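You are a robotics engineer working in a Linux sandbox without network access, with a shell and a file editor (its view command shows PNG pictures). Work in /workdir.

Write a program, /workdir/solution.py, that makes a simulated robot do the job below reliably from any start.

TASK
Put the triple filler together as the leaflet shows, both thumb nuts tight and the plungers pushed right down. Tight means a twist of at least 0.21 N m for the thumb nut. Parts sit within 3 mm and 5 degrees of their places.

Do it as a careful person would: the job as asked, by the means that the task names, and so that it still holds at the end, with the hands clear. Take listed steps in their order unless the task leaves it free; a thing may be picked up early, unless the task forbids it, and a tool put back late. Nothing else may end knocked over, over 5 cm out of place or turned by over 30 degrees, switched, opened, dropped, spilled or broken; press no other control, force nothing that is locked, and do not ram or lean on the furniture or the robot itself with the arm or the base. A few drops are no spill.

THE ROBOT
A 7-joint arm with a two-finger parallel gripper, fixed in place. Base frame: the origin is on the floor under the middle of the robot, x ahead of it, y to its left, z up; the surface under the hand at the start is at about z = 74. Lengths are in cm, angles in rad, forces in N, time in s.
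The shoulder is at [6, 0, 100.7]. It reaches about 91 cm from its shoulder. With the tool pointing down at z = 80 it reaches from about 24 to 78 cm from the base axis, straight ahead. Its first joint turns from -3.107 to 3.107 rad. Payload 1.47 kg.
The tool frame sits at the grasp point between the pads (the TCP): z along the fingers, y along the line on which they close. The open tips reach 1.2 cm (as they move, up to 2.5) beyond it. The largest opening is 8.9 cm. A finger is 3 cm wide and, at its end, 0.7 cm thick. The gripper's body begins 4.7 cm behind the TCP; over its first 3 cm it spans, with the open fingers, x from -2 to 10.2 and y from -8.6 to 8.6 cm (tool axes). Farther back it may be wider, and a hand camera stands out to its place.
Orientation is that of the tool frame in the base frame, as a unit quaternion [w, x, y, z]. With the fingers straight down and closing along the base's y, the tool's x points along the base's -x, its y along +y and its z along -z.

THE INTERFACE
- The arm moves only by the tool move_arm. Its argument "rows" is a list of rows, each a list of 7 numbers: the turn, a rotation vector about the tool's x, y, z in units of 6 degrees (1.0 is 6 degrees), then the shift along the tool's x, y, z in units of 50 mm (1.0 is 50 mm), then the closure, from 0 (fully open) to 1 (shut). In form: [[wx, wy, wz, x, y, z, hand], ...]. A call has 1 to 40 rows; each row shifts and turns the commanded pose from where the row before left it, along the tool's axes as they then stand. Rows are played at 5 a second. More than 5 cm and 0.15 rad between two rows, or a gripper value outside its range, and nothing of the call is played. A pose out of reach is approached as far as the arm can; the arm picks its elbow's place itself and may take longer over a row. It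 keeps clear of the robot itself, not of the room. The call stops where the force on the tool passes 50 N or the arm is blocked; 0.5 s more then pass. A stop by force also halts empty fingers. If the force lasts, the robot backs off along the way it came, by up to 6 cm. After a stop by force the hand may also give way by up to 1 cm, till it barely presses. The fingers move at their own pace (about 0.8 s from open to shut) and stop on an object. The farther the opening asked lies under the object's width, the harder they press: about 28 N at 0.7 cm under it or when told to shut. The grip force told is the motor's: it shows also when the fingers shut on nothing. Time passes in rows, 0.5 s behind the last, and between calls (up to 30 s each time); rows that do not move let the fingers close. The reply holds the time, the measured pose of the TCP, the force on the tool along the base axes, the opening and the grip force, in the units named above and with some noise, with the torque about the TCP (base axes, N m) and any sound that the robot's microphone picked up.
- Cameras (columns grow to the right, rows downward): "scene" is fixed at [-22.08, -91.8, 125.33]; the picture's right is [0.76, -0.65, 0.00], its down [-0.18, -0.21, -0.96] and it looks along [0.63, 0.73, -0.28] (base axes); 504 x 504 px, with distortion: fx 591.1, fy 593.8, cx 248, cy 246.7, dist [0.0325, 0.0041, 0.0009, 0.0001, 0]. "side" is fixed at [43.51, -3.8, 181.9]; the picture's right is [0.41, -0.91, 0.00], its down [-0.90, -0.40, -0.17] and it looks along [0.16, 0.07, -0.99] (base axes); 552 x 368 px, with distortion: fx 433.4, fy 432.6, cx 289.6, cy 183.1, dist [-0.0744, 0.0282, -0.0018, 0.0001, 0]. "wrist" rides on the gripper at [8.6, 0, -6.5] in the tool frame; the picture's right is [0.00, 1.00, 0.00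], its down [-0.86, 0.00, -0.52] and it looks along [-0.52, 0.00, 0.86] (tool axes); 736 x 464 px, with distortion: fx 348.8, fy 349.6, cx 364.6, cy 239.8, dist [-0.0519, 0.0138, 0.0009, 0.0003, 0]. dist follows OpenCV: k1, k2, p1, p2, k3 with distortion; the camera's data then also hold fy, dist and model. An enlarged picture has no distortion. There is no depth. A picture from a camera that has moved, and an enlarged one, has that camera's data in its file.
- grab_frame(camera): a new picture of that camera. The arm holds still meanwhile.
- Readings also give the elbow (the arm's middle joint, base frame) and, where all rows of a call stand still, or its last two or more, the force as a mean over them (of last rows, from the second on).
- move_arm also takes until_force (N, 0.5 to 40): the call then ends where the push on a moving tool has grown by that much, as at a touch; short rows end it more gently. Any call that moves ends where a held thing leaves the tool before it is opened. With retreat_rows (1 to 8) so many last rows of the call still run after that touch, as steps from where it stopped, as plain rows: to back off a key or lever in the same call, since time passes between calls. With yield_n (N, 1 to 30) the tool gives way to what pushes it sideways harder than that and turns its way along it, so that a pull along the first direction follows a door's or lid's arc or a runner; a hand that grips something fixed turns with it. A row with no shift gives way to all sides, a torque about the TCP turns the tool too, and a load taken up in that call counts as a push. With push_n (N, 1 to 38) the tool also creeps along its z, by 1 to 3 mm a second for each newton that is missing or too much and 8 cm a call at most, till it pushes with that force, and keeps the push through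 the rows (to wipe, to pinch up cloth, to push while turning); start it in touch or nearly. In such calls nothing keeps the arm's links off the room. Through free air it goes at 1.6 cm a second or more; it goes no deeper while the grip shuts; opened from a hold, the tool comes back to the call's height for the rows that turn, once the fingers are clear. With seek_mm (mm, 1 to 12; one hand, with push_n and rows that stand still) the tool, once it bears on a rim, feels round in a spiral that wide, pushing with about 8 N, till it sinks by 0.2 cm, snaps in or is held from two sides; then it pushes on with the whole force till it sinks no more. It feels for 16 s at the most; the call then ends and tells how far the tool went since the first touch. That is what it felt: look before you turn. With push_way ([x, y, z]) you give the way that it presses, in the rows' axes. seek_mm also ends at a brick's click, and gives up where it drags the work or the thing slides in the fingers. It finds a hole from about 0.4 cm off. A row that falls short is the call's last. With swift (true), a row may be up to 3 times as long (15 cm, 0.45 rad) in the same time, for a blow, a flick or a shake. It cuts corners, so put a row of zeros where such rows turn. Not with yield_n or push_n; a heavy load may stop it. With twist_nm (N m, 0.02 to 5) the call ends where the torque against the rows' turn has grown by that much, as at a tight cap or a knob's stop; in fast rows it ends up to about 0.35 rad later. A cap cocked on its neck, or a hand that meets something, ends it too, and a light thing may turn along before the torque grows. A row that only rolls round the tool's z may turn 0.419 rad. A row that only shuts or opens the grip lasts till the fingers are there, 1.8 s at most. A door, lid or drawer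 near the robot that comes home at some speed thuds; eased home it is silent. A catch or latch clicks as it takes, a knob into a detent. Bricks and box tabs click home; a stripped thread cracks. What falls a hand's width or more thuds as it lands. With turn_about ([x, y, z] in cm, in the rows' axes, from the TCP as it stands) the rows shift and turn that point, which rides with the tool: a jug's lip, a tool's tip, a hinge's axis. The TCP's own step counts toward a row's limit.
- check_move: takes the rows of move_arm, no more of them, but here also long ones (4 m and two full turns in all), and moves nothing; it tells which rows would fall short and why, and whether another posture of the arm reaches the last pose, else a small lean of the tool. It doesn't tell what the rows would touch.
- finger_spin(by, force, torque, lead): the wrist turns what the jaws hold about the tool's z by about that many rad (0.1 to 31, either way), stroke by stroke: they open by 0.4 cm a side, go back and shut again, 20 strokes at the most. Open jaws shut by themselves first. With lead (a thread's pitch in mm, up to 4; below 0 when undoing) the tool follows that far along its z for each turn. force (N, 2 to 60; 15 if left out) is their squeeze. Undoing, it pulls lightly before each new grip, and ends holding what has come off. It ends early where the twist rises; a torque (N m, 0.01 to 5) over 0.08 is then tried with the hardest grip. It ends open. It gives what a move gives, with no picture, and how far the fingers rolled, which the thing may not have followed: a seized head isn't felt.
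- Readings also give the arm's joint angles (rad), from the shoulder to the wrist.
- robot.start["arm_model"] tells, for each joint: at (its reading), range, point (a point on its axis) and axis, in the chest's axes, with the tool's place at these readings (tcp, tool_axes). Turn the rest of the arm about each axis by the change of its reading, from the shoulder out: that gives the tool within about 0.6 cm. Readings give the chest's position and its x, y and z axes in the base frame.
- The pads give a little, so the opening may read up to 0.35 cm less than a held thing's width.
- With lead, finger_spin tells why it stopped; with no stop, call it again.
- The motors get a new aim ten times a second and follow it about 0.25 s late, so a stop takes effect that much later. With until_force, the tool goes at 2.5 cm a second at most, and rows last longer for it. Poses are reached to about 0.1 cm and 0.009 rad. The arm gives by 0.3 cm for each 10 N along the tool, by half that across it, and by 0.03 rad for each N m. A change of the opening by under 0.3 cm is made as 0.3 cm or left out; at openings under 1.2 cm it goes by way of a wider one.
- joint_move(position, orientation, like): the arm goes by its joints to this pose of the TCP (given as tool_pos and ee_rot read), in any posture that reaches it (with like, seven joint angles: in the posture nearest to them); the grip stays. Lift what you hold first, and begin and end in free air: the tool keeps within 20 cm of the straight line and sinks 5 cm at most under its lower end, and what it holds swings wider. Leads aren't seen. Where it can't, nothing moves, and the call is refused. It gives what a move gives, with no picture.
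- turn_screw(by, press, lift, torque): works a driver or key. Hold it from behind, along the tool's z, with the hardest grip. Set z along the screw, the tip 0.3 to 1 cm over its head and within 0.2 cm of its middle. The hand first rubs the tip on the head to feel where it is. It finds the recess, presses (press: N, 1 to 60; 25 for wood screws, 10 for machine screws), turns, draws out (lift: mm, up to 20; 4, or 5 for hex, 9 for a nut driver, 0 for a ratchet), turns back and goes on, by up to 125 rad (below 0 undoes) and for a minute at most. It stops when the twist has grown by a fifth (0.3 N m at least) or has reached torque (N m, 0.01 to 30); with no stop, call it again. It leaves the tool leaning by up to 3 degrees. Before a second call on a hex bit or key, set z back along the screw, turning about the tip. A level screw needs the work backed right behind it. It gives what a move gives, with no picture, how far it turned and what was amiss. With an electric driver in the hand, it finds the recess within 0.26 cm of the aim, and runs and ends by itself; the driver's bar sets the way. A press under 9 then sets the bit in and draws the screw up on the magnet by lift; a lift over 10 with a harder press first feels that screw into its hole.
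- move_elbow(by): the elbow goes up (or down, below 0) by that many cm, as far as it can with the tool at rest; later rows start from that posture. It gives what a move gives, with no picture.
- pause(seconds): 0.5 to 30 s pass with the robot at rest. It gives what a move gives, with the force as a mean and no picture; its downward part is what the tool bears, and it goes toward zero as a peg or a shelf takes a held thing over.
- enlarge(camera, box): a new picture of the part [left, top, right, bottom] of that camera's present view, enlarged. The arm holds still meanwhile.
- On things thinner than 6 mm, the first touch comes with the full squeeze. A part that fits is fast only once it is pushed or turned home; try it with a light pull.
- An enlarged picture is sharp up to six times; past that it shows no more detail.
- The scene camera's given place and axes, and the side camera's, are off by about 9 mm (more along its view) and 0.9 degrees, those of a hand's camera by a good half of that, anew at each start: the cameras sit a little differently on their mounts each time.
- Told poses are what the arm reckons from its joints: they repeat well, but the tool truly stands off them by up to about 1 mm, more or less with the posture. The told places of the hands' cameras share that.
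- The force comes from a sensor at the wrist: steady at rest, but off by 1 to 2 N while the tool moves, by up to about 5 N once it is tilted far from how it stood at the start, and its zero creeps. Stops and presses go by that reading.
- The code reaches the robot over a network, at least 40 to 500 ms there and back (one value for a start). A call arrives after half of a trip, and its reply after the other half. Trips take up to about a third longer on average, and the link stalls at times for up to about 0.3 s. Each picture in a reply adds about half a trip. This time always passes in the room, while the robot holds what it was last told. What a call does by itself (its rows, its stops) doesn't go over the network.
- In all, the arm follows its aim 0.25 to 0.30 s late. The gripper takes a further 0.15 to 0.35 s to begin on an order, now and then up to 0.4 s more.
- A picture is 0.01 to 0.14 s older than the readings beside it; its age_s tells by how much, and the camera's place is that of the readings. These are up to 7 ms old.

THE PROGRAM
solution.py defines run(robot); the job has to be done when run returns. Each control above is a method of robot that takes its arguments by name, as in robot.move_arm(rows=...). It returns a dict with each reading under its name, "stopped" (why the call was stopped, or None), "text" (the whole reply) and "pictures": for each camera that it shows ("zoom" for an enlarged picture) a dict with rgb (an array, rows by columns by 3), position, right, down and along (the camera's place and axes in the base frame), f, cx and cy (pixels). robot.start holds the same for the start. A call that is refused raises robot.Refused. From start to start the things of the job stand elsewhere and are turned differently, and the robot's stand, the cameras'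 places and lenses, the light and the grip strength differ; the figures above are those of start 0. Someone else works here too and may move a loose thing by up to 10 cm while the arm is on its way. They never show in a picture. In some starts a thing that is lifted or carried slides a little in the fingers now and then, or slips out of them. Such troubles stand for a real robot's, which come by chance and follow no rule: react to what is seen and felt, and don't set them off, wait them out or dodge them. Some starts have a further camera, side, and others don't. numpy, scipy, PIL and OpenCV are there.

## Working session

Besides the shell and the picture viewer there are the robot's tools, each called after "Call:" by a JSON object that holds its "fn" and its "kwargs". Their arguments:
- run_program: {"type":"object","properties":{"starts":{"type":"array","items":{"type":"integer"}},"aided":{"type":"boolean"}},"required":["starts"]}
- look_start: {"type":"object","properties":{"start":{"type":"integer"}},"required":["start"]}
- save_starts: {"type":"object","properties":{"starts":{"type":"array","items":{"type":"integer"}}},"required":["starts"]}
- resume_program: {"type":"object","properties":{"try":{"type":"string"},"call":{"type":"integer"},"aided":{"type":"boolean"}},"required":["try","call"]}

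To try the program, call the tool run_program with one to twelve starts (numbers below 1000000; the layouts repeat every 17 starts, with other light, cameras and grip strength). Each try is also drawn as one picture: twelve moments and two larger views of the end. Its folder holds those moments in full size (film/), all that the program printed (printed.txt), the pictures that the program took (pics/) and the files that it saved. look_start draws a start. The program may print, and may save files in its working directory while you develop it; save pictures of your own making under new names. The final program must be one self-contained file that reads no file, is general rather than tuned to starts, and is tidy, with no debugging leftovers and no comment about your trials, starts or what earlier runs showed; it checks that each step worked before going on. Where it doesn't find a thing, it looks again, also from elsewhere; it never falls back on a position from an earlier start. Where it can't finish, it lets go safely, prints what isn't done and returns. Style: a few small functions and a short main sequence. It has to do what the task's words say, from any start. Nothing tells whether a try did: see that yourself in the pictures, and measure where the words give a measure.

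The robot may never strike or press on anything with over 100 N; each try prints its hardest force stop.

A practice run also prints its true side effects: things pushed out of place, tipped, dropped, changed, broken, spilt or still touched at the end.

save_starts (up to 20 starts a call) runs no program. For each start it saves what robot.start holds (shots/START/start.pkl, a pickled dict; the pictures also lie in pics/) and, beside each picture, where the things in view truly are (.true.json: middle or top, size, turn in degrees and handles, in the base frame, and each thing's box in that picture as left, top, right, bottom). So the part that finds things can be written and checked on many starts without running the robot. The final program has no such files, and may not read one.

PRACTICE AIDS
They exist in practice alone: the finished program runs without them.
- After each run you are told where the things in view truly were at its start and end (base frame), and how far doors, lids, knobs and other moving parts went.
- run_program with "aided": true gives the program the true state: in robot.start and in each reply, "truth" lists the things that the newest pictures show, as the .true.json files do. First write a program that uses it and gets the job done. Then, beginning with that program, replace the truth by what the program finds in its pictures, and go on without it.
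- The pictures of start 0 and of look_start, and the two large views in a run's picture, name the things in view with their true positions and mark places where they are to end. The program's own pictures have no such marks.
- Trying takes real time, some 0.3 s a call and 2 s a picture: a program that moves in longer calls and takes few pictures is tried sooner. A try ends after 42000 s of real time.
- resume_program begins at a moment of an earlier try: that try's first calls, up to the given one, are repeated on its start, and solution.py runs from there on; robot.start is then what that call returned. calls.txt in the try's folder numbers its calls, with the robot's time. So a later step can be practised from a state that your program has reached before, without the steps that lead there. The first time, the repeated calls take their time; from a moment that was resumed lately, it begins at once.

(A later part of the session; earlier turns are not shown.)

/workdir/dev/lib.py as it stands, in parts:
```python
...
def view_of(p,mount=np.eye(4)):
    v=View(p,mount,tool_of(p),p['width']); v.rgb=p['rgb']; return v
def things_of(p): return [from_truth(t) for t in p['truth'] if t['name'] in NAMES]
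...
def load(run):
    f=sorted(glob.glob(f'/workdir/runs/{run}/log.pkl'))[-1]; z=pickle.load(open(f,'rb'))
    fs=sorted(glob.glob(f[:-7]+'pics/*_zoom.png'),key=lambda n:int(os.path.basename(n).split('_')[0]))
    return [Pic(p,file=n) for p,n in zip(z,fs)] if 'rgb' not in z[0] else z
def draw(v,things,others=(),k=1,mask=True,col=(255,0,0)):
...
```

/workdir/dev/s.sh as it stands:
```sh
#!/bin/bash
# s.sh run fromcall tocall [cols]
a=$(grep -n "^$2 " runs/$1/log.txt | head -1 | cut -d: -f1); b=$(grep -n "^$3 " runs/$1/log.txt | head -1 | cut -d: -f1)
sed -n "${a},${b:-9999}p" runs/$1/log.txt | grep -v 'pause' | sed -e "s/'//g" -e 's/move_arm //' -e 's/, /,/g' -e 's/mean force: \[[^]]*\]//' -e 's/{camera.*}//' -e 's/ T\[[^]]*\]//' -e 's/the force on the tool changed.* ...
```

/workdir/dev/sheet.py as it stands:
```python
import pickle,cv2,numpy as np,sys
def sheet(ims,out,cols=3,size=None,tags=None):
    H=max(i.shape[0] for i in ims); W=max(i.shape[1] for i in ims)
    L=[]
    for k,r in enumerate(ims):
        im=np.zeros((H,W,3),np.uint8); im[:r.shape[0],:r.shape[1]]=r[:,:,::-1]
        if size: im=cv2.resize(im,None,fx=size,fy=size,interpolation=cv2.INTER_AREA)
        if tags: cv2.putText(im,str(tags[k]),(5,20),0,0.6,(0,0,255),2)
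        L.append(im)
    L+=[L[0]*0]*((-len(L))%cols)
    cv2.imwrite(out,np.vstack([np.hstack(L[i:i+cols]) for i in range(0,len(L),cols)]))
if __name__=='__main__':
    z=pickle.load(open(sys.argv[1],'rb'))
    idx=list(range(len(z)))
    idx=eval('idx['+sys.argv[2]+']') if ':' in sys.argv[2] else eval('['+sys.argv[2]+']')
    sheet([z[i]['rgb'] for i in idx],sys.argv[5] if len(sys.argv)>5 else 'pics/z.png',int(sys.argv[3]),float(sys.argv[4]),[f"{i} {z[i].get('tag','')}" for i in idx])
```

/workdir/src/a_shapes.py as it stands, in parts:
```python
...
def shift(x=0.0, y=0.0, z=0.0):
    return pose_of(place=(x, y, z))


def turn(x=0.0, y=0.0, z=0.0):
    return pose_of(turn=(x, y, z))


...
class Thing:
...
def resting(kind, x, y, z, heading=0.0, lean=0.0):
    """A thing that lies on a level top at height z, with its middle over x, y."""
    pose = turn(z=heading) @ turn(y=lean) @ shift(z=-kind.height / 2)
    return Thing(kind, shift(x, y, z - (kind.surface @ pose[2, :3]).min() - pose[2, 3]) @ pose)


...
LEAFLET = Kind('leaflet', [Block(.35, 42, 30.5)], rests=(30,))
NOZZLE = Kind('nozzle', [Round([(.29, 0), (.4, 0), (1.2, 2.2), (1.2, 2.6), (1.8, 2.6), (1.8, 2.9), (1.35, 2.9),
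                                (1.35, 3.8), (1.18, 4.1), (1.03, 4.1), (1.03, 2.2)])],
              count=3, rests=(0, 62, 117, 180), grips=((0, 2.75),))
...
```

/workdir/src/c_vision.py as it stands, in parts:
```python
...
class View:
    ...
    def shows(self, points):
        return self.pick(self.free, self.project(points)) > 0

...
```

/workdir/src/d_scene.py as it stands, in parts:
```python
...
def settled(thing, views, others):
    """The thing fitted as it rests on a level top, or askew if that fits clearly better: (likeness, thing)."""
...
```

Call:
{"fn": "run_program", "kwargs": {"starts": [13,14,15,16,17,18,20,22,25,28], "aided": true}}

```text
start 13: the program ran to its end; ended at 1110 s after 391 calls; force stops 0; side effects: none; picture: runs/021_start13/film.png
truly, at the start (base frame, cm): filler stand middle [57.6, -2.0, 81.1], turned 166.0 degrees; filler nozzle middle [55.6, 13.6, 76.0], turned 164.0 degrees; filler barrel middle [51.4, -30.8, 77.0], turned 49.0 degrees; filler plunger middle [44.7, 11.5, 78.2], turned -61.0 degrees; filler nozzle middle [57.2, 31.0, 76.0], turned -122.0 degrees; filler barrel middle [54.2, -21.9, 77.0], turned -103.0 degrees; filler plunger middle [72.2, 18.8, 78.8], turned -85.0 degrees; filler nozzle middle [85.8, 17.3, 76.0], turned 110.0 degrees; filler barrel middle [57.3, -42.9, 77.0], turned -38.0 degrees; filler plunger middle [72.7, 12.9, 78.8], turned -85.0 degrees; clamp plate middle [71.5, -34.2, 75.9], turned -67.0 degrees; thumb nut middle [77.6, 2.4, 74.7], turned 20.0 degrees; thumb nut middle [69.8, -19.9, 74.7], turned -98.0 degrees; plate rest middle [71.5, -34.2, 74.8], turned -67.0 degrees
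truly, at the end (base frame, cm): filler stand middle [57.6, -2.0, 81.1], turned 166.0 degrees; filler nozzle middle [62.4, -3.2, 79.0], turned 143.0 degrees; filler barrel middle [57.7, -2.0, 82.9], turned 78.0 degrees; filler plunger middle [62.5, -3.2, 85.3], turned -80.0 degrees; filler nozzle middle [57.7, -2.0, 79.0], turned -137.0 degrees; filler barrel middle [62.5, -3.2, 82.9], turned -44.0 degrees; filler plunger middle [52.9, -0.9, 85.3], turned -102.0 degrees; filler nozzle middle [52.8, -0.9, 79.0], turned -122.0 degrees; filler barrel middle [52.8, -0.9, 82.9], turned 11.0 degrees; filler plunger middle [57.7, -2.1, 85.3], turned -97.0 degrees; clamp plate middle [57.6, -2.1, 86.2], turned -14.0 degrees; thumb nut middle [67.1, -4.3, 87.2], turned 29.0 degrees; thumb nut middle [48.1, 0.3, 87.2], turned 75.0 degrees; filler rack middle [68.7, 18.5, 75.7], turned -85.0 degrees
The filler is assembled.
cpu 71 s, 97 pics, 297 MB

start 14: the program ran to its end; ended at 1673 s after 558 calls; force stops 0; side effects: none; picture: runs/021_start14/film.png
truly, at the start (base frame, cm): filler stand middle [54.5, -6.7, 81.1], turned -145.0 degrees; filler nozzle middle [85.9, 21.8, 76.0], turned -108.0 degrees; filler barrel middle [83.6, -38.1, 77.0], turned -146.0 degrees; filler plunger middle [68.7, 30.9, 78.2], turned 92.0 degrees; filler nozzle middle [46.0, 26.6, 76.0], turned 41.0 degrees; filler barrel middle [51.5, -44.0, 77.0], turned -63.0 degrees; filler plunger middle [70.0, 23.1, 78.8], turned 150.0 degrees; filler nozzle middle [44.6, 11.5, 76.0], turned 0.0 degrees; filler barrel middle [58.4, -49.8, 77.0], turned -30.0 degrees; filler plunger middle [73.0, 2.3, 78.2], turned 89.0 degrees; clamp plate middle [72.5, -35.5,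 75.9], turned -92.0 degrees; thumb nut middle [72.9, -6.4, 74.7], turned -68.0 degrees; thumb nut middle [72.2, -19.9, 74.7], turned -118.0 degrees
truly, at the end (base frame, cm): filler stand middle [54.5, -6.7, 81.1], turned -145.0 degrees; filler nozzle middle [58.6, -3.8, 79.0], turned -91.0 degrees; filler barrel middle [54.6, -6.8, 82.9], turned 128.0 degrees; filler plunger middle [58.7, -3.7, 85.3], turned 59.0 degrees; filler nozzle middle [54.6, -6.7, 79.0], turned 25.0 degrees; filler barrel middle [50.5, -9.6, 82.9], turned -29.0 degrees; filler plunger middle [54.6, -6.7, 85.3], turned 128.0 degrees; filler nozzle middle [50.5, -9.6, 79.0], turned -2.0 degrees; filler barrel middle [58.7, -3.8, 82.9], turned 41.0 degrees; filler plunger middle [50.5, -9.5, 85.3], turned 83.0 degrees; clamp plate middle [54.5, -6.6, 86.2], turned 35.0 degrees; thumb nut middle [46.5, -12.4, 87.3], turned 4.0 degrees; thumb nut middle [62.5, -1.0, 87.2], turned 55.0 degrees; filler rack middle [66.5, 17.0, 75.7], turned -90.0 degrees
Setback: no nozzle was found that the hand can take
Setback: no nozzle was found that the hand can take
Setback: no nozzle was found that the hand can take
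Setback: no nozzle was found that the hand can take
Setback: no nozzle was found that the hand can take
Setback: the plunger was not seen in its seat
The filler is assembled.
cpu 257 s, 186 pics, 306 MB

start 15: the program ran to its end; ended at 1231 s after 453 calls; force stops 0; side effects: none; picture: runs/021_start15/film.png
truly, at the start (base frame, cm): filler stand middle [53.8, -11.4, 81.1], turned 180.0 degrees; filler nozzle middle [53.3, 16.7, 76.0], turned -153.0 degrees; filler barrel middle [76.0, -14.8, 77.0], turned 145.0 degrees; filler plunger middle [70.6, 31.4, 78.8], turned -91.0 degrees; filler nozzle middle [76.8, 2.2, 76.0], turned -16.0 degrees; filler barrel middle [60.6, -37.4, 77.0], turned 59.0 degrees; filler plunger middle [46.0, 11.7, 78.2], turned -91.0 degrees; filler nozzle middle [59.2, -0.7, 76.0], turned 21.0 degrees; filler barrel middle [43.7, -32.2, 77.0], turned -112.0 degrees; filler plunger middle [62.3, 9.5, 78.2], turned 15.0 degrees; clamp plate middle [70.3, -36.0, 75.9], turned -97.0 degrees; thumb nut middle [66.4, -1.4, 74.7], turned 80.0 degrees; thumb nut middle [77.9, -6.0, 74.7], turned -102.0 degrees; plate rest middle [70.3, -36.0, 74.8], turned -97.0 degrees
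truly, at the end (base frame, cm): filler stand middle [53.8, -11.4, 81.1], turned 180.0 degrees; filler nozzle middle [58.9, -11.5, 79.0], turned 167.0 degrees; filler barrel middle [48.9, -11.5, 82.9], turned 139.0 degrees; filler plunger middle [58.9, -11.4, 85.3], turned -136.0 degrees; filler nozzle middle [53.9, -11.5, 79.0], turned -34.0 degrees; filler barrel middle [58.9, -11.4, 82.9], turned 77.0 degrees; filler plunger middle [54.0, -11.4, 85.3], turned -126.0 degrees; filler nozzle middle [48.9, -11.5, 79.0], turned -9.0 degrees; filler barrel middle [54.0, -11.5, 82.9], turned -94.0 degrees; filler plunger middle [49.0, -11.5, 85.3], turned -12.0 degrees; clamp plate middle [53.9, -11.4, 86.2], turned -1.0 degrees; thumb nut middle [44.0, -11.4, 87.3], turned 126.0 degrees; thumb nut middle [63.6, -11.5, 87.2], turned 128.0 degrees; filler rack middle [67.0, 25.5, 75.7], turned -91.0 degrees
Setback: stopped in row 10: the held thing left the tool
Setback: stopped in row 11: the held thing left the tool
The filler is assembled.
cpu 98 s, 127 pics, 299 MB

start 16: the program ran to its end; ended at 1442 s after 428 calls; force stops 0; side effects: none; picture: runs/021_start16/film.png
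truly, at the start (base frame, cm): filler stand middle [49.2, -3.4, 81.1], turned 71.0 degrees; filler nozzle middle [56.8, 42.1, 76.0], turned -153.0 degrees; filler barrel middle [64.5, -14.5, 77.0], turned 125.0 degrees; filler plunger middle [54.0, 31.0, 78.2], turned 134.0 degrees; filler nozzle middle [79.0, 8.6, 76.0], turned -130.0 degrees; filler barrel middle [64.0, 5.9, 77.0], turned 84.0 degrees; filler plunger middle [55.4, 24.7, 78.2], turned 125.0 degrees; filler nozzle middle [66.5, -0.8, 76.0], turned 20.0 degrees; filler barrel middle [80.2, -25.4, 77.0], turned -159.0 degrees; filler plunger middle [75.8, 15.6, 78.2], turned -23.0 degrees; clamp plate middle [72.0, -27.3, 75.9], turned -84.0 degrees; thumb nut middle [77.6, 1.7, 74.7], turned -60.0 degrees; thumb nut middle [72.2, -8.1, 74.7], turned -53.0 degrees
truly, at the end (base frame, cm): filler stand middle [49.1, -3.4, 81.1], turned 71.0 degrees; filler nozzle middle [50.7, 1.3, 79.0], turned -154.0 degrees; filler barrel middle [49.1, -3.4, 82.9], turned 176.0 degrees; filler plunger middle [40.5, 6.5, 75.3], turned -119.0 degrees; filler nozzle middle [49.1, -3.4, 79.0], turned -121.0 degrees; filler barrel middle [47.6, -8.0, 82.9], turned 100.0 degrees; filler plunger middle [47.6, -8.1, 85.3], turned 97.0 degrees; filler nozzle middle [47.5, -8.1, 79.0], turned 104.0 degrees; filler barrel middle [50.7, 1.3, 82.9], turned -76.0 degrees; filler plunger middle [49.1, -3.4, 85.3], turned 4.0 degrees; clamp plate middle [49.1, -3.3, 86.2], turned 71.0 degrees; thumb nut middle [52.4, 5.9, 87.2], turned 85.0 degrees; thumb nut middle [45.9, -12.6, 87.3], turned -10.0 degrees; filler rack middle [66.5, 27.0, 75.7], turned -90.0 degrees
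Setback: stopped in row 24: the held thing left the tool
Setback: the arm fell short of a pose
Setback: the arm fell short of a pose
Setback: the arm fell short of a pose
Setback: the arm fell short of a pose
Setback: the arm fell short of a pose
Setback: the arm fell short of a pose
Setback: the arm fell short of a pose
Setback: the arm fell short of a pose
Setback: the arm fell short of a pose
Setback: the arm fell short of a pose
Setback: the arm fell short of a pose
Setback: the arm fell short of a pose
Setback: the arm fell short of a pose
Setback: the arm fell short of a pose
Not done: pushing the plungers in
cpu 114 s, 95 pics, 295 MB

start 17: the program ran to its end; ended at 1200 s after 399 calls; force stops 0; side effects: none; picture: runs/021_start17/film.png
truly, at the start (base frame, cm): filler stand middle [51.6, 6.0, 81.1], turned -87.0 degrees; filler nozzle middle [65.9, -0.4, 76.0], turned 108.0 degrees; filler barrel middle [55.5, -12.1, 77.0], turned -31.0 degrees; filler plunger middle [55.5, 37.6, 78.2], turned -165.0 degrees; filler nozzle middle [78.1, 21.9, 76.0], turned -96.0 degrees; filler barrel middle [62.4, -7.9, 77.0], turned 117.0 degrees; filler plunger middle [53.1, 23.6, 78.2], turned -132.0 degrees; filler nozzle middle [66.3, 12.4, 76.0], turned 133.0 degrees; filler barrel middle [71.7, -11.6, 77.0], turned -2.0 degrees; filler plunger middle [69.2, 23.4, 78.8], turned -94.0 degrees; clamp plate middle [71.1, -27.3, 75.9], turned -89.0 degrees; thumb nut middle [77.5, 12.6, 74.7], turned 142.0 degrees; thumb nut middle [78.1, 5.2, 74.7], turned -44.0 degrees; filler rack middle [66.2, 29.7, 75.7], turned -94.0 degrees
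truly, at the end (base frame, cm): filler stand middle [51.6, 6.0, 81.1], turned -87.0 degrees; filler nozzle middle [51.8, 1.1, 79.0], turned 14.0 degrees; filler barrel middle [51.6, 6.0, 82.9], turned 34.0 degrees; filler plunger middle [51.4, 11.0, 85.3], turned -132.0 degrees; filler nozzle middle [51.4, 10.9, 79.0], turned -75.0 degrees; filler barrel middle [51.9, 1.1, 82.9], turned 74.0 degrees; filler plunger middle [51.9, 1.1, 85.3], turned 175.0 degrees; filler nozzle middle [51.6, 6.0, 79.0], turned -177.0 degrees; filler barrel middle [51.4, 11.0, 82.9], turned 62.0 degrees; filler plunger middle [51.6, 6.0, 85.3], turned -48.0 degrees; clamp plate middle [51.5, 6.0, 86.2], turned 92.0 degrees; thumb nut middle [51.2, 15.8, 87.2], turned -83.0 degrees; thumb nut middle [52.0, -3.8, 87.3], turned 24.0 degrees; plate rest middle [71.1, -27.3, 74.8], turned -89.0 degrees
The filler is assembled.
cpu 72 s, 97 pics, 288 MB

start 18: the program ran to its end; ended at 1344 s after 397 calls; force stops 0; side effects: none; picture: runs/021_start18/film.png
truly, at the start (base frame, cm): filler stand middle [54.3, 5.8, 81.1], turned -103.0 degrees; filler nozzle middle [79.4, 43.7, 76.0], turned -98.0 degrees; filler barrel middle [76.3, -2.6, 77.0], turned 65.0 degrees; filler plunger middle [51.4, 39.0, 78.2], turned -135.0 degrees; filler nozzle middle [78.6, 34.7, 76.0], turned -128.0 degrees; filler barrel middle [57.3, -28.7, 77.0], turned -31.0 degrees; filler plunger middle [50.6, 27.2, 78.2], turned -12.0 degrees; filler nozzle middle [65.3, 48.6, 76.0], turned 128.0 degrees; filler barrel middle [55.5, -21.0, 77.0], turned 170.0 degrees; filler plunger middle [70.0, 26.0, 78.8], turned -90.0 degrees; clamp plate middle [71.1, -19.3, 75.9],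 turned -92.0 degrees; thumb nut middle [66.6, -3.6, 74.7], turned -99.0 degrees; thumb nut middle [66.0, 8.0, 74.7], turned 116.0 degrees; filler rack middle [66.5, 32.0, 75.7], turned -90.0 degrees
truly, at the end (base frame, cm): filler stand middle [54.3, 5.8, 81.1], turned -103.0 degrees; filler nozzle middle [55.4, 10.6, 79.0], turned -91.0 degrees; filler barrel middle [53.2, 1.0, 82.9], turned -31.0 degrees; filler plunger middle [55.4, 10.7, 85.3], turned -125.0 degrees; filler nozzle middle [53.3, 0.9, 79.0], turned 174.0 degrees; filler barrel middle [55.4, 10.7, 82.9], turned 54.0 degrees; filler plunger middle [53.3, 1.0, 85.3], turned -47.0 degrees; filler nozzle middle [54.4, 5.8, 79.0], turned 89.0 degrees; filler barrel middle [54.4, 5.8, 82.9], turned -114.0 degrees; filler plunger middle [54.4, 5.8, 85.3], turned -68.0 degrees; clamp plate middle [54.3, 5.9, 86.2], turned 77.0 degrees; thumb nut middle [56.5, 15.4, 87.2], turned 39.0 degrees; thumb nut middle [52.2, -3.7, 87.3], turned -15.0 degrees; plate rest middle [71.1, -19.3, 74.8], turned -92.0 degrees
The filler is assembled.
cpu 76 s, 98 pics, 294 MB

start 20: the program ran to its end; ended at 1242 s after 404 calls; force stops 0; side effects: none; picture: runs/021_start20/film.png
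truly, at the start (base frame, cm): filler stand middle [63.1, 2.8, 81.1], turned -92.0 degrees; filler nozzle middle [48.7, 19.2, 76.0], turned 42.0 degrees; filler barrel middle [46.1, 3.1, 77.0], turned 83.0 degrees; filler plunger middle [52.0, 33.1, 78.2], turned 41.0 degrees; filler nozzle middle [76.0, 13.8, 76.0], turned -122.0 degrees; filler barrel middle [51.6, -3.4, 77.0], turned 38.0 degrees; filler plunger middle [68.7, 26.1, 78.8], turned -88.0 degrees; filler nozzle middle [52.1, 7.6, 76.0], turned -112.0 degrees; filler barrel middle [48.6, -32.3, 77.0], turned -123.0 degrees; filler plunger middle [68.9, 20.1, 78.8], turned -88.0 degrees; clamp plate middle [64.9, -24.8, 75.9], turned -80.0 degrees; thumb nut middle [77.2, -3.5, 74.7], turned -106.0 degrees; thumb nut middle [79.9, 5.3, 74.7], turned 3.0 degrees
truly, at the end (base frame, cm): filler stand middle [63.1, 2.8, 81.1], turned -92.0 degrees; filler nozzle middle [63.2, 7.8, 79.0], turned 77.0 degrees; filler barrel middle [63.2, 2.9, 82.9], turned 147.0 degrees; filler plunger middle [63.3, 7.7, 85.3], turned 60.0 degrees; filler nozzle middle [63.1, 2.9, 79.0], turned -122.0 degrees; filler barrel middle [62.8, -2.1, 82.9], turned 65.0 degrees; filler plunger middle [63.2, 2.9, 85.3], turned -51.0 degrees; filler nozzle middle [62.9, -2.2, 79.0], turned -176.0 degrees; filler barrel middle [63.2, 7.7, 82.9], turned -20.0 degrees; filler plunger middle [62.9, -2.1, 85.3], turned -145.0 degrees; clamp plate middle [63.0, 2.9, 86.2], turned 88.0 degrees; thumb nut middle [62.8, -6.9, 87.3], turned -32.0 degrees; thumb nut middle [63.3, 12.6, 87.2], turned 162.0 degrees; plate rest middle [64.9, -24.8, 74.8], turned -80.0 degrees
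The filler is assembled.
cpu 94 s, 99 pics, 291 MB

start 22: the program ran to its end; ended at 1219 s after 424 calls; force stops 0; side effects: none; picture: runs/021_start22/film.png
truly, at the start (base frame, cm): filler stand middle [52.4, -7.6, 81.1], turned 104.0 degrees; filler nozzle middle [75.5, 10.7, 76.0], turned 25.0 degrees; filler barrel middle [79.2, -25.4, 77.0], turned -177.0 degrees; filler plunger middle [70.3, 26.5, 78.2], turned 82.0 degrees; filler nozzle middle [81.9, 25.1, 76.0], turned -155.0 degrees; filler barrel middle [52.1, -40.9, 77.0], turned -64.0 degrees; filler plunger middle [58.6, 24.0, 78.8], turned -102.0 degrees; filler nozzle middle [64.3, -1.1, 76.0], turned -174.0 degrees; filler barrel middle [53.3, -26.0, 77.0], turned 152.0 degrees; filler plunger middle [59.9, 10.0, 78.2], turned 64.0 degrees; clamp plate middle [65.9, -28.2, 75.9], turned -87.0 degrees; thumb nut middle [79.6, -10.3, 74.7], turned -90.0 degrees; thumb nut middle [76.0, -15.1, 74.7], turned 71.0 degrees; filler rack middle [55.1, 24.7, 75.7], turned -102.0 degrees
truly, at the end (base frame, cm): filler stand middle [52.4, -7.6, 81.1], turned 104.0 degrees; filler nozzle middle [52.5, -7.6, 79.0], turned -15.0 degrees; filler barrel middle [52.5, -7.5, 82.9], turned 148.0 degrees; filler plunger middle [51.3, -2.7, 85.3], turned 9.0 degrees; filler nozzle middle [51.2, -2.7, 79.0], turned -113.0 degrees; filler barrel middle [51.3, -2.7, 82.9], turned -58.0 degrees; filler plunger middle [52.6, -7.5, 85.3], turned -166.0 degrees; filler nozzle middle [53.7, -12.4, 79.0], turned 143.0 degrees; filler barrel middle [53.7, -12.4, 82.9], turned 144.0 degrees; filler plunger middle [53.7, -12.4, 85.3], turned 56.0 degrees; clamp plate middle [52.4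, -7.6, 86.2], turned -76.0 degrees; thumb nut middle [50.1, 2.0, 87.2], turned 44.0 degrees; thumb nut middle [54.7, -17.1, 87.3], turned 86.0 degrees; filler rack middle [55.1, 24.7, 75.7], turned -102.0 degrees
Setback: stopped in row 12: the held thing left the tool
The filler is assembled.
cpu 109 s, 111 pics, 294 MB

start 25: the program ran to its end; ended at 5606 s after 1780 calls; force stops 0; side effects: none; picture: runs/021_start25/film.png
truly, at the start (base frame, cm): filler stand middle [54.2, -9.3, 81.1], turned 85.0 degrees; filler nozzle middle [64.7, 0.3, 76.0], turned -102.0 degrees; filler barrel middle [55.4, -29.0, 77.0], turned 139.0 degrees; filler plunger middle [52.5, 11.7, 78.2], turned 94.0 degrees; filler nozzle middle [73.5, -9.7, 76.0], turned 105.0 degrees; filler barrel middle [81.7, -41.1, 77.0], turned 177.0 degrees; filler plunger middle [72.8, 18.0, 78.8], turned -90.0 degrees; filler nozzle middle [80.3, 10.2, 76.0], turned 175.0 degrees; filler barrel middle [51.8, -43.0, 77.0], turned -170.0 degrees; filler plunger middle [70.8, 4.8, 78.2], turned -144.0 degrees; clamp plate middle [70.5, -37.5, 75.9], turned -84.0 degrees; thumb nut middle [71.9, -1.1, 74.7], turned -73.0 degrees; thumb nut middle [72.5, -18.1, 74.7], turned -40.0 degrees
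truly, at the end (base frame, cm): filler stand middle [54.2, -9.3, 81.1], turned 85.0 degrees; filler nozzle middle [53.8, -14.2, 79.0], turned -165.0 degrees; filler barrel middle [53.8, -14.2, 82.9], turned 120.0 degrees; filler plunger middle [53.8, -14.3, 85.3], turned 74.0 degrees; filler nozzle middle [54.2, -9.3, 79.0], turned 141.0 degrees; filler barrel middle [54.6, -4.4, 82.9], turned -61.0 degrees; filler plunger middle [71.1, -12.0, 75.3], turned -100.0 degrees; filler nozzle middle [54.6, -4.4, 79.0], turned -150.0 degrees; filler barrel middle [54.2, -9.3, 82.9], turned 161.0 degrees; filler plunger middle [54.2, -9.4, 85.3], turned 150.0 degrees; clamp plate middle [54.1, -9.3, 86.2], turned -95.0 degrees; thumb nut middle [53.3, -19.1, 87.3], turned 27.0 degrees; thumb nut middle [55.0, 0.5, 87.2], turned 124.0 degrees; leaflet middle [94.4, -10.6, 87.3], turned -90.0 degrees; plate rest middle [70.5, -37.5, 74.8], turned -84.0 degrees; filler rack middle [69.3, 18.1, 75.7], turned -90.0 degrees
Setback: the nozzle is not where it was
Setback: stopped in row 8: the held thing left the tool
Setback: stopped in row 27: the held thing left the tool
Setback: the plunger could not be turned upright
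Setback: the plunger could not be turned upright
Setback: the plunger could not be turned upright
Setback: the plunger could not be turned upright
Setback: the plunger could not be turned upright
Setback: the plunger could not be turned upright
Setback: the plunger could not be turned upright
Setback: the plunger could not be turned upright
Setback: the plunger could not be turned upright
Setback: the plunger could not be turned upright
Setback: the plunger could not be turned upright
Setback: the plunger could not be turned upright
Setback: the plunger could not be turned upright
Setback: the plunger could not be turned upright
Not done: pushing the plungers in
cpu 2314 s, 442 pics, 311 MB

start 28: the program ran to its end; ended at 1539 s after 487 calls; force stops 0; side effects: none; picture: runs/021_start28/film.png
truly, at the start (base frame, cm): filler stand middle [63.5, 0.0, 81.1], turned -90.0 degrees; filler nozzle middle [81.7, 32.3, 76.0], turned -59.0 degrees; filler barrel middle [41.5, -25.6, 77.0], turned 82.0 degrees; filler plunger middle [54.1, 30.2, 78.2], turned -96.0 degrees; filler nozzle middle [42.3, 11.8, 76.0], turned 125.0 degrees; filler barrel middle [58.7, -25.6, 77.0], turned -174.0 degrees; filler plunger middle [57.1, 23.7, 78.2], turned 66.0 degrees; filler nozzle middle [65.5, 15.8, 76.0], turned -2.0 degrees; filler barrel middle [55.3, -17.3, 77.0], turned 108.0 degrees; filler plunger middle [70.0, 21.0, 78.8], turned -90.0 degrees; clamp plate middle [74.3, -27.6, 75.9], turned -97.0 degrees; thumb nut middle [78.4, 1.1, 74.7], turned 6.0 degrees; thumb nut middle [76.0, -4.4, 74.7], turned -159.0 degrees; filler rack middle [66.5, 27.0, 75.7], turned -90.0 degrees
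truly, at the end (base frame, cm): filler stand middle [63.5, 0.0, 81.1], turned -90.0 degrees; filler nozzle middle [63.5, 4.9, 79.0], turned -22.0 degrees; filler barrel middle [63.5, 4.9, 82.9], turned -175.0 degrees; filler plunger middle [63.5, 4.9, 85.3], turned -61.0 degrees; filler nozzle middle [63.5, 0.0, 79.0], turned 170.0 degrees; filler barrel middle [63.6, 0.0, 82.9], turned -90.0 degrees; filler plunger middle [63.6, 0.0, 85.3], turned 92.0 degrees; filler nozzle middle [63.5, -5.1, 79.0], turned -15.0 degrees; filler barrel middle [63.6, -5.1, 82.9], turned 80.0 degrees; filler plunger middle [63.6, -5.1, 85.3], turned -112.0 degrees; clamp plate middle [63.4, 0.0, 86.2], turned -90.0 degrees; thumb nut middle [63.5, 9.8, 87.2], turned 172.0 degrees; thumb nut middle [63.5, -9.8, 87.3], turned -129.0 degrees; plate rest middle [74.3, -27.6, 74.8], turned -97.0 degrees
Setback: the plunger would not go in
The filler is assembled.
cpu 111 s, 120 pics, 306 MB
```

```bash
cd /workdir; n=$(grep -n 'left the tool' runs/021_start16/log.txt | head -1 | cut -d: -f1); sed -n "$((n-8)),$((n+14))p" runs/021_start16/log.txt | cut -c1-250; echo; grep -n '^#' runs/021_start25/log.txt | grep -v 'check_seat\|find_stand\|take_stock' | awk '/row 27/{f=1} f' | head -24 | cut -c1-200
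```

```text
358 enlarge {'camera': 'wrist', 'box': [280.69, 140.7, 473.25, 373.24]} pic79
# look_again  lunger[54.0, 30.9, 78.2] l0.0 h0.0 -> lunger[54.0, 30.93, 78.2] l0.0 h0.0 fits 1.07 1.23 1.07 1.23
359 move_arm {'rows': 1} t1275.4 p[53.97, 30.9, 86.59] F[-1.0, -0.2, -1.1] T[0.02, -0.17, 0.0] w4.12 g0.1 
360 move_arm {'rows': 9, 'until_force': 6.0} t1278.0 p[53.94, 30.95, 83.06] F[-0.7, -0.1, -1.5] T[0.02, -0.13, 0.01] w4.12 g0.1 
361 move_arm {'rows': 1} t1279.4 p[53.96, 30.95, 83.09] F[-0.7, -0.1, -1.6] T[0.03, -0.08, 0.01] w2.56 g22.5 mean force: [-0.73, -0.23, -1.65]
362 pause {'seconds': 0.5} t1280.6 p[53.96, 30.95, 83.09] F[-0.7, -0.1, -1.4] T[0.03, -0.08, 0.01] w2.56 g22.6 mean force: [-0.76, -0.14, -1.66]
363 enlarge {'camera': 'wrist', 'box': [278.79, 173.78, 480.52, 449.14]} pic80
# >>> insert  seat(lunger 5)
364 move_arm {'rows': 40, 'until_force': 6.0} t1291.9 p[51.92, 11.89, 88.54] F[-0.8, -0.3, -1.4] T[0.04, -0.15, 0.0] w0.0 g12.2 stopped in row 24: the held thing left the tool; the commanded pose is now the measured one
# !!! insert stopped in row 24: the held thing left the tool 
365 move_arm {'rows': 9} t1294.5 p[51.96, 11.89, 100.97] F[-0.8, -0.2, -1.5] T[0.03, -0.16, 0.01] w0.0 g12.4 
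366 joint_move {} t1297.1 p[49.19, 26.03, 109.65] F[-0.4, -0.3, -1.6] T[0.03, -0.21, 0.05] w0.0 g12.3 
367 pause {'seconds': 0.5} t1298.3 p[49.18, 26.08, 109.6] F[-0.4, 0.1, -1.4] T[0.0, -0.17, 0.03] w0.0 g12.3 mean force: [-0.56, 0.07, -1.36]
368 enlarge {'camera': 'wrist', 'box': [0.0, 0.0, 382.72, 241.28]} pic81
369 enlarge {'camera': 'wrist', 'box': [353.28, 0.0, 736.0, 241.28]} pic82
370 enlarge {'camera': 'wrist', 'box': [0.0, 222.72, 382.72, 464.0]} pic83
371 enlarge {'camera': 'wrist', 'box': [353.28, 222.72, 736.0, 464.0]} pic84
372 joint_move {} t1302.0 p[53.17, 0.04, 109.62] F[-0.4, 0.2, -1.1] T[-0.03, -0.15, 0.0] w0.0 g12.6 
373 pause {'seconds': 0.5} t1303.2 p[53.19, 0.07, 109.61] F[-0.3, 0.4, -1.2] T[-0.05, -0.14, 0.0] w0.0 g12.9 mean force: [-0.54, 0.3, -1.18]
374 enlarge {'camera': 'wrist', 'box': [0.0, 0.0, 382.72, 241.28]} pic85
375 enlarge {'camera': 'wrist', 'box': [353.28, 0.0, 736.0, 241.28]} pic86
376 enlarge {'camera': 'wrist', 'box': [0.0, 222.72, 382.72, 464.0]} pic87
377 enlarge {'camera': 'wrist', 'box': [353.28, 222.72, 736.0, 464.0]} pic88

497:# !!! insert stopped in row 27: the held thing left the tool 
522:# >>> pick  lunger[76.03, -14.05, 75.35] l90.0 h32.9 hold(c0.5 l100) [78.6, -12.4, 77.1, 5.4, -8.4, -137.5]
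529:# look_again  lunger[76.03, -14.05, 75.35] l90.0 h32.9 -> lunger[76.14, -14.07, 75.51] l94.2 h32.4 fits 1.03 1.23 1.03 1.23
538:# >>> set_down  
544:# >>> pick  lunger[71.09, -12.02, 75.35] l90.0 h169.6 hold(c0.0 l90) [67.7, -11.4, 76.8, 0.0, 0.0, 0.0]
550:# look_again  lunger[71.09, -12.02, 75.35] l90.0 h169.6 -> lunger[70.94, -11.97, 75.35] l90.0 h170.8 fits 1.10 1.22 1.10 1.22
556:# >>> set_down  
561:# >>> pick  lunger[71.0, -12.05, 75.36] l89.9 h169.6 hold(c0.0 l90) [67.7, -11.4, 76.9, 0.0, 0.1, 0.2]
566:# look_again  lunger[71.0, -12.05, 75.36] l89.9 h169.6 -> lunger[70.91, -12.0, 75.41] l94.4 h169.6 fits 1.04 1.20 1.04 1.20
572:# >>> set_down  
577:# >>> pick  lunger[71.09, -12.03, 75.34] l90.3 h169.4 hold(c0.0 l90) [67.7, -11.4, 76.8, -0.1, -0.3, -0.1]
582:# look_again  lunger[71.09, -12.03, 75.34] l90.3 h169.4 -> lunger[71.04, -11.98, 75.34] l90.3 h169.5 fits 1.18 1.24 1.18 1.25
588:# >>> set_down  
593:# >>> pick  lunger[71.0, -12.03, 75.34] l90.2 h169.3 hold(c0.0 l90) [67.7, -11.4, 76.8, -0.0, -0.2, -0.2]
598:# look_again  lunger[71.0, -12.03, 75.34] l90.2 h169.3 -> lunger[71.06, -12.03, 75.34] l90.2 h169.3 fits 1.06 1.18 1.06 1.18
604:# >>> set_down  
609:# >>> pick  lunger[71.01, -12.0, 75.36] l89.9 h169.7 hold(c0.0 l90) [67.7, -11.4, 76.8, 0.0, 0.1, 0.2]
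614:# look_again  lunger[71.01, -12.0, 75.36] l89.9 h169.7 -> lunger[70.95, -12.01, 75.41] l94.4 h169.7 fits 1.02 1.21 1.02 1.21
620:# >>> set_down  
649:# >>> pick  lunger[70.97, -11.99, 75.33] l90.3 h169.1 hold(c0.0 l90) [67.6, -11.3, 76.8, -0.1, -0.3, -0.5]
655:# look_again  lunger[70.97, -11.99, 75.33] l90.3 h169.1 -> lunger[71.04, -12.06, 75.33] l90.3 h169.1 fits 1.05 1.17 1.05 1.18
661:# >>> set_down  
666:# >>> pick  lunger[71.04, -12.02, 75.33] l90.3 h169.4 hold(c0.0 l90) [67.7, -11.4, 76.8, -0.1, -0.3, -0.1]
671:# look_again  lunger[71.04, -12.02, 75.33] l90.3 h169.4 -> lunger[71.08, -12.03, 75.33] l90.3 h169.4 fits 1.08 1.17 1.08 1.17
```

```bash
cd /workdir && grep -n '^#' runs/021_start14/log.txt | grep -v 'check_seat\|find_stand' | head -20 | cut -c1-520; grep -n -B14 -A3 'not seen in its seat' runs/021_start14/log.txt | cut -c1-220
```

```text
42:# take_stock   ->  rack 66,17,0.0 l0 q1.19; flet 93,1,0.1 l29 q0.77; late 72,-35,1.6 l0 q1.15; nger 70,23,0.6 l0 q1.29; nger 69,31,0.0 l0 q1.10; nger 73,2,0.0 l0 q1.08; rrel 51,-44,0.0 l0 q1.17; rrel 58,-50,0.0 l0 q1.15; rrel 84,-38,0.0 l0 q1.05; zzle 45,11,0.0 l0 q1.10; zzle 46,27,0.0 l0 q0.92;  nut 73,-6,0.0 l0 q1.17;  nut 72,-20,0.0 l0 q1.13; rest 72,-35,0.0 l0 q1.00; zzle 91,-26,5.7 l125 q0.87 LACKS 
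43:# >>> pick  nozzle[44.59, 11.49, 76.05] l0.0 h0.0 hold(c0.0 l0) [44.6, 11.5, 78.2, -0.0, -0.0, 1.2]
49:# look_again  nozzle[44.59, 11.49, 76.05] l0.0 h0.0 -> nozzle[44.63, 11.43, 76.05] l0.0 h0.0 fits 1.28 1.27 1.28 1.27
55:# >>> insert  seat(nozzle -5)
62:# as_held nozzle[50.37, -9.62, 82.87] l0.3 h119.3 [50.3, -9.5, 85.0, -0.2, -0.1, 17.5]  -> 1.30 nozzle[50.37, -9.62, 82.87] l0.3 h119.3 fits 0.86 0.79 1.32 1.32 0.86
70:# >>> pick  nozzle[45.93, 26.63, 76.05] l0.0 h0.0 hold(c0.0 l0) [45.9, 26.6, 78.2, -0.0, -0.0, -3.4]
77:# look_again  nozzle[45.93, 26.63, 76.05] l0.0 h0.0 -> nozzle[45.99, 26.59, 76.05] l0.0 h0.0 fits 1.26 1.28 1.25 1.31
83:# >>> insert  seat(nozzle 0)
91:# as_held nozzle[54.48, -6.67, 82.83] l0.1 h-46.7 [54.5, -6.6, 85.0, 0.5, 0.1, 12.6]  -> 1.27 nozzle[54.48, -6.67, 82.83] l0.1 h-46.7 fits 1.14 1.28 0.78 1.29 0.91
99:# >>> draw_nearer  nozzle[91.46, -25.88, 78.48] l125.1 h-176.6
100:# >>> pick   plate[72.45, -35.45, 75.9] l0.0 h87.8 hold(c3.0 l40) [72.6, -30.6, 77.5, -40.0, 1.5, -67.6]
106:# look_again   plate[72.45, -35.45, 75.9] l0.0 h87.8 ->  plate[72.43, -35.43, 75.9] l0.0 h87.8 fits 1.20 1.21 1.20 1.21
116:# >>> set_down  
148:# take_stock   ->  flet 93,1,0.1 l29 q0.77; rack 66,17,0.0 l0 q1.24; rrel 51,-44,0.0 l0 q1.20; nger 70,23,0.6 l0 q1.17;  nut 73,-6,0.0 l0 q1.16; rrel 58,-50,0.0 l0 q1.14;  nut 72,-20,0.0 l0 q1.13; rrel 84,-38,0.0 l0 q1.10; nger 69,31,0.0 l0 q1.09; nger 73,2,0.0 l0 q1.03; late 72,-36,1.6 l0 q1.16; rest 72,-36,0.0 l0 q1.00; zzle 92,-22,2.3 l26 q0.59 LACKS 
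173:# take_stock   ->  flet 93,1,0.1 l29 q0.77;  nut 73,-6,0.0 l0 q1.16; rrel 84,-38,0.0 l0 q1.10; nger 73,2,0.0 l0 q1.03; late 72,-36,1.6 l0 q1.16; rest 72,-36,0.0 l0 q1.00; zzle 92,-22,2.3 l26 q0.59; rack 66,17,0.0 l0 q1.20; rrel 51,-44,0.0 l0 q1.16; rrel 58,-50,0.0 l0 q1.15;  nut 72,-20,0.0 l0 q0.96; nger 69,31,0.0 l0 q0.95 LACKS plunger
174:# >>> draw_nearer  nozzle[91.97, -21.59, 78.13] l26.3 h140.8
199:# take_stock   ->  flet 93,1,0.1 l29 q0.77; rrel 84,-38,0.0 l0 q1.10; zzle 92,-22,2.3 l26 q0.59; rrel 58,-50,0.0 l0 q1.24;  nut 73,-6,0.0 l0 q1.22;  nut 72,-20,0.0 l0 q1.19; nger 69,31,0.0 l0 q1.19; rrel 51,-44,0.0 l0 q1.17; late 72,-36,1.6 l0 q1.17; rack 66,17,0.0 l0 q1.12; nger 73,2,0.0 l0 q1.07; nger 70,23,0.6 l0 q1.19; rest 72,-36,0.0 l0 q1.00 LACKS 
200:# >>> draw_nearer  nozzle[91.97, -21.59, 78.13] l26.3 h140.8
225:# take_stock   ->  flet 93,1,0.1 l29 q0.77; rrel 84,-38,0.0 l0 q1.10; zzle 92,-22,2.3 l26 q0.59;  nut 73,-6,0.0 l0 q1.22;  nut 72,-20,0.0 l0 q1.19; nger 69,31,0.0 l0 q1.19; late 72,-36,1.6 l0 q1.17; nger 73,2,0.0 l0 q1.07; nger 70,23,0.6 l0 q1.19; rest 72,-36,0.0 l0 q1.00; rack 66,17,0.0 l0 q1.22; rrel 51,-44,0.0 l0 q1.22; rrel 58,-50,0.0 l0 q1.16 LACKS 
226:# >>> draw_nearer  nozzle[91.97, -21.59, 78.13] l26.3 h140.8
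591-460 pause {'seconds': 0.5} t1512.4 p[54.61, -6.6, 96.81] F[0.2, 0.1, -0.5] T[-0.01, 0.04, 0.02] w2.56 g27.5 mean force: [0.15, 0.21, -0.54]
592-461 enlarge {'camera': 'wrist', 'box': [0, 0, 736, 464]} pic150
593-# find_stand    -> 1.18 stand[54.56, -6.57, 81.05] l0.0 h34.9 fits 1.18
594-462 pause {'seconds': 0.5} t1514.4 p[54.61, -6.6, 96.81] F[-0.1, 0.0, -0.6] T[0.0, 0.0, 0.02] w2.56 g28.6 mean force: [0.17, 0.23, -0.51]
595-463 enlarge {'camera': 'wrist', 'box': [250.58, 152.11, 466.26, 419.29]} pic151
596-# as_held lunger[54.6, -6.6, 91.94] l0.1 h-88.2 [54.6, -6.6, 96.8, 0.1, -0.1, 12.8]  -> 1.15 lunger[54.6, -6.6, 91.94] l0.1 h-88.2 fits 1.29 0.96 1.10 0.92 0.96
597-464 move_arm {'rows': 1, 'until_force': 6.0} t1516.3 p[54.61, -6.6, 96.81] F[0.3, 0.3, -0.3] T[-0.05, 0.06, 0.02] w2.56 g28.2 
598-465 move_arm {'rows': 17, 'until_force': 5} t1518.7 p[54.63, -6.67, 94.52] F[-0.3, -0.4, -0.3] T[-0.15, 0.04, 0.01] w2.56 g27.6 stopped in row 8: the force on the tool changed by as much as was asked; the commanded p
599-466 move_arm {'rows': 8, 'push_n': 8} t1521.2 p[54.6, -6.63, 92.35] F[1.1, -1.8, -0.2] T[-0.3, -0.05, 0.02] w2.56 g28.1 mean force: [0.49, -2.21, 0.28]
600-467 move_arm {'rows': 1} t1522.7 p[54.62, -6.5, 92.35] F[0.2, 0.1, 0.0] T[-0.02, 0.03, 0.02] w4.1 g0.0 mean force: [0.46, -0.48, -0.01]
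601-468 move_arm {'rows': 7} t1525.0 p[54.56, -6.54, 96.34] F[0.4, 0.4, 0.0] T[-0.06, 0.06, 0.01] w4.1 g0.1 
602-469 pause {'seconds': 0.5} t1526.4 p[54.56, -6.54, 96.32] F[0.1, 0.2, 0.1] T[-0.04, 0.02, 0.01] w4.1 g0.0 mean force: [0.12, 0.42, 0.0]
603-470 enlarge {'camera': 'wrist', 'box': [273.63, 128.66, 449.69, 334.95]} pic152
604-# check_seat  seat(lunger 0)  ->  None foot 8.28 off 0.02 lean 0.2 fits 0.32
605:# !!! insert the plunger was not seen in its seat 
606-471 move_arm {'rows': 4} t1528.7 p[54.57, -6.6, 100.95] F[0.1, 0.2, -0.1] T[-0.03, 0.03, 0.01] w4.1 g0.0 
607-472 joint_move {} t1530.6 p[49.13, -26.0, 109.7] F[0.6, 0.1, -0.6] T[-0.01, 0.03, 0.0] w4.1 g0.0 
608-473 pause {'seconds': 0.5} t1532.0 p[49.18, -25.99, 109.66] F[0.8, 0.4, -0.4] T[-0.04, 0.08, -0.02] w4.1 g0.1 mean force: [0.83, 0.28, -0.41]
```

```bash
cd /workdir && dev/s.sh 021_start16 383 405 330; cat dev/v.py
```

```text
383 enlarge  pic92
# find_stand   -> 0.84 stand[49.06,-3.4,81.05] l0.0 h70.4 fits 0.84 0.84 0.84 0.83 0.48
# check_seat  seat(lunger 5)  ->  None foot 8.44 off 0.06 lean 0.1 fits 0.22
# check_seat  seat(lunger 0)  ->  7.1 foot 7.06 off 0.04 lean 0.2 fits 0.99
# check_seat  seat(lunger -5)  ->  7.1 foot 7.08 off 0.19 lean 0.5 fits 1.07
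# take_stock   ->  flet 92,1,0.1 l29 q0.74; rack 66,27,0.0 l0 q1.09; rest 72,-27,0.0 l0 q1.05; nger 47,16,1.3 l90 q0.86 LACKS 
# >>> pick  lunger[47.23,16.14,75.35] l90.0 h156.4 hold(c1.4 l30) [43.1,17.9,77.0,-24.0,-55.0,-49.3]
384 {1} t1341.0 p[49.22,-25.95,109.6] F[-0.7,0.3,-1.2] w4.16 g0.1 
385 {40} t1350.0 p[44.39,8.82,94.99] F[-0.7,0.1,-1.6] w4.16 g0.1 
386 {10} t1352.7 p[43.12,17.93,94.87] F[-1.3,0.2,-1.2] w4.16 g0.0 
387 {5,uf6.0} t1359.3 p[43.09,17.9,80.49] F[-0.6,0.1,-1.3] w4.16 g0.0 
389 enlarge  pic93
# look_again  lunger[47.23,16.14,75.35] l90.0 h156.4 -> lunger[47.1,16.24,75.35] l90.0 h156.1 fits 0.87 1.01 0.87 1.01
390 {1} t1362.0 p[42.98,18.04,80.48] F[-0.8,-0.2,-1.6] w4.16 g0.1 
391 {9,uf6.0} t1364.6 p[43.01,18.02,76.92] F[-1.0,-0.2,-1.3] w4.16 g0.0 
392 {1} t1366.5 p[43.01,18.0,76.91] F[-0.7,-0.3,-0.9] w2.56 g22.8 
394 enlarge  pic94
# >>> insert  seat(lunger 5)
395 {40,uf6.0} t1385.8 p[50.67,4.15,98.23] F[-1.2,-0.3,-2.1] w2.56 g22.7 
396 {9,uf6.0} t1387.0 p[50.64,4.14,98.24] F[-1.1,-0.1,-2.0] w2.56 g22.8 out of reach,approached as far as the arm can: row 2 (row 2: joint 5,6 at its end (1 is at the shoulder); short by 0.8 cm and 0.07 rad)
# !!! insert the arm fell short of a pose 
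397 {11,uf12} t1388.0 p[50.62,4.14,98.45] F[-1.2,-0.2,-2.0] w2.56 g22.5 out of reach,approached as far as the arm can: row 1 (row 1: joint 5,6 at its end (1 is at the shoulder); short by 0.4 cm and 0.0 rad)
# >>> set_down  
398 {31,uf6.0} t1389.8 p[50.68,4.04,98.52] F[-1.0,-0.2,-1.9] w2.56 g22.5 out of reach,approached as far as the arm can: row 3 (row 3: joint 5,6 at its end (1 is at the shoulder); short by 0.9 cm and 0.052 rad)
# !!! set_down the arm fell short of a pose 
399 {11,uf12} t1392.8 p[49.51,4.03,101.5] F[-0.8,0.0,-2.0] w2.56 g23.1 
# >>> set_down  
400 {30,uf6.0} t1394.2 p[49.58,3.93,101.62] F[-0.4,-0.2,-1.7] w2.56 g23.0 out of reach,approached as far as the arm can: row 2 (row 2: joint 5,6 at its end (1 is at the shoulder); short by 0.8 cm and 0.035 rad)
# !!! set_down the arm fell short of a pose 
401 {11,uf12} t1397.1 p[48.4,3.99,104.59] F[-1.0,-0.6,-1.9] w2.56 g22.8 
# >>> set_down  
402 {33,uf6.0} t1398.5 p[48.45,3.85,104.72] F[-1.1,-0.1,-1.9] w2.56 g22.7 out of reach,approached as far as the arm can: row 2 (row 2: joint 5,6 at its end (1 is at the shoulder); short by 0.7 cm and 0.035 rad)
# !!! set_down the arm fell short of a pose 
403 {11,uf12} t1401.3 p[47.29,3.79,107.41] F[-0.7,-0.3,-1.9] w2.56 g22.4 out of reach,approached as far as the arm can: row 10 (row 10: joint 5,6 at its end (1 is at the shoulder); short by 0.3 cm and 0.0 rad)
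# >>> set_down  
404 {36,uf6.0} t1402.7 p[47.34,3.7,107.51] F[-1.1,-0.2,-2.2] w2.56 g23.0 out of reach,approached as far as the arm can: row 2 (row 2: joint 5,6 at its end (1 is at the shoulder); short by 0.7 cm and 0.035 rad)
# !!! set_down the arm fell short of a pose 
405 {11,uf12} t1403.7 p[47.31,3.68,107.77] F[-0.9,-0.1,-1.7] w2.56 g23.3 out of reach,approached as far as the arm can: row 1 (row 1: joint 5,6 at its end (1 is at the shoulder); short by 0.3 cm and 0.0 rad)
# v.py run call,call.. : draw truth outlines over the pictures
from lib import *
z=load(sys.argv[1]); ns=eval('['+sys.argv[2]+']')
ims=[];tags=[]
for p in z:
    if p['n'] in ns:
        v=view_of(p,p['mount']); th=things_of(p) if p.get('truth') and len(sys.argv)<6 else []
        ims.append(draw(v,th,th)); tags.append(p['n'])
sheet(ims,'pics/z.png',int(sys.argv[3]) if len(sys.argv)>3 else 1,float(sys.argv[4]) if len(sys.argv)>4 else None,tags)
```

```bash
cd /workdir/dev && export OMP_NUM_THREADS=1 OPENBLAS_NUM_THREADS=1 && cat > t28.py <<'E'
from lib import *
z=load('021_start14'); V=[view_of(p,p['mount']) for p in z[6:18]]
true=resting(NOZZLE,85.9,21.8,74); L=[t for p in z for t in things_of(p) if t.kind is LEAFLET][:1]
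print([v.shows(true.surface).mean() for v in V], settled(true,V,[])[0], L and settled(true,V,L)[0])
g=Thing(NOZZLE,shift(91.46,-25.88,78.48)@turn(z=-176.6)@turn(y=125)@shift(z=-2.05))
print([v.shows(g.surface).mean() for v in V])
sheet([draw(v,[true,g]) for v in V if v.shows(true.surface).any() or v.shows(g.surface).any()]+[z[152]['rgb']],'/workdir/pics/z.png',2,.8)
E
python3 t28.py
```

```text
[np.float64(1.0), np.float64(0.0), np.float64(0.0), np.float64(0.0), np.float64(1.0), np.float64(0.0), np.float64(0.0), np.float64(0.0), np.float64(0.04404145077720207), np.float64(1.0), np.float64(0.0), np.float64(0.0)] 0.947867330191378 0.947867330191378
[np.float64(0.20207253886010362), np.float64(0.18911917098445596), np.float64(0.0), np.float64(0.0), np.float64(0.0), np.float64(0.9481865284974094), np.float64(0.0), np.float64(0.0), np.float64(0.0), np.float64(0.22538860103626943), np.float64(0.0), np.float64(0.0)]
```

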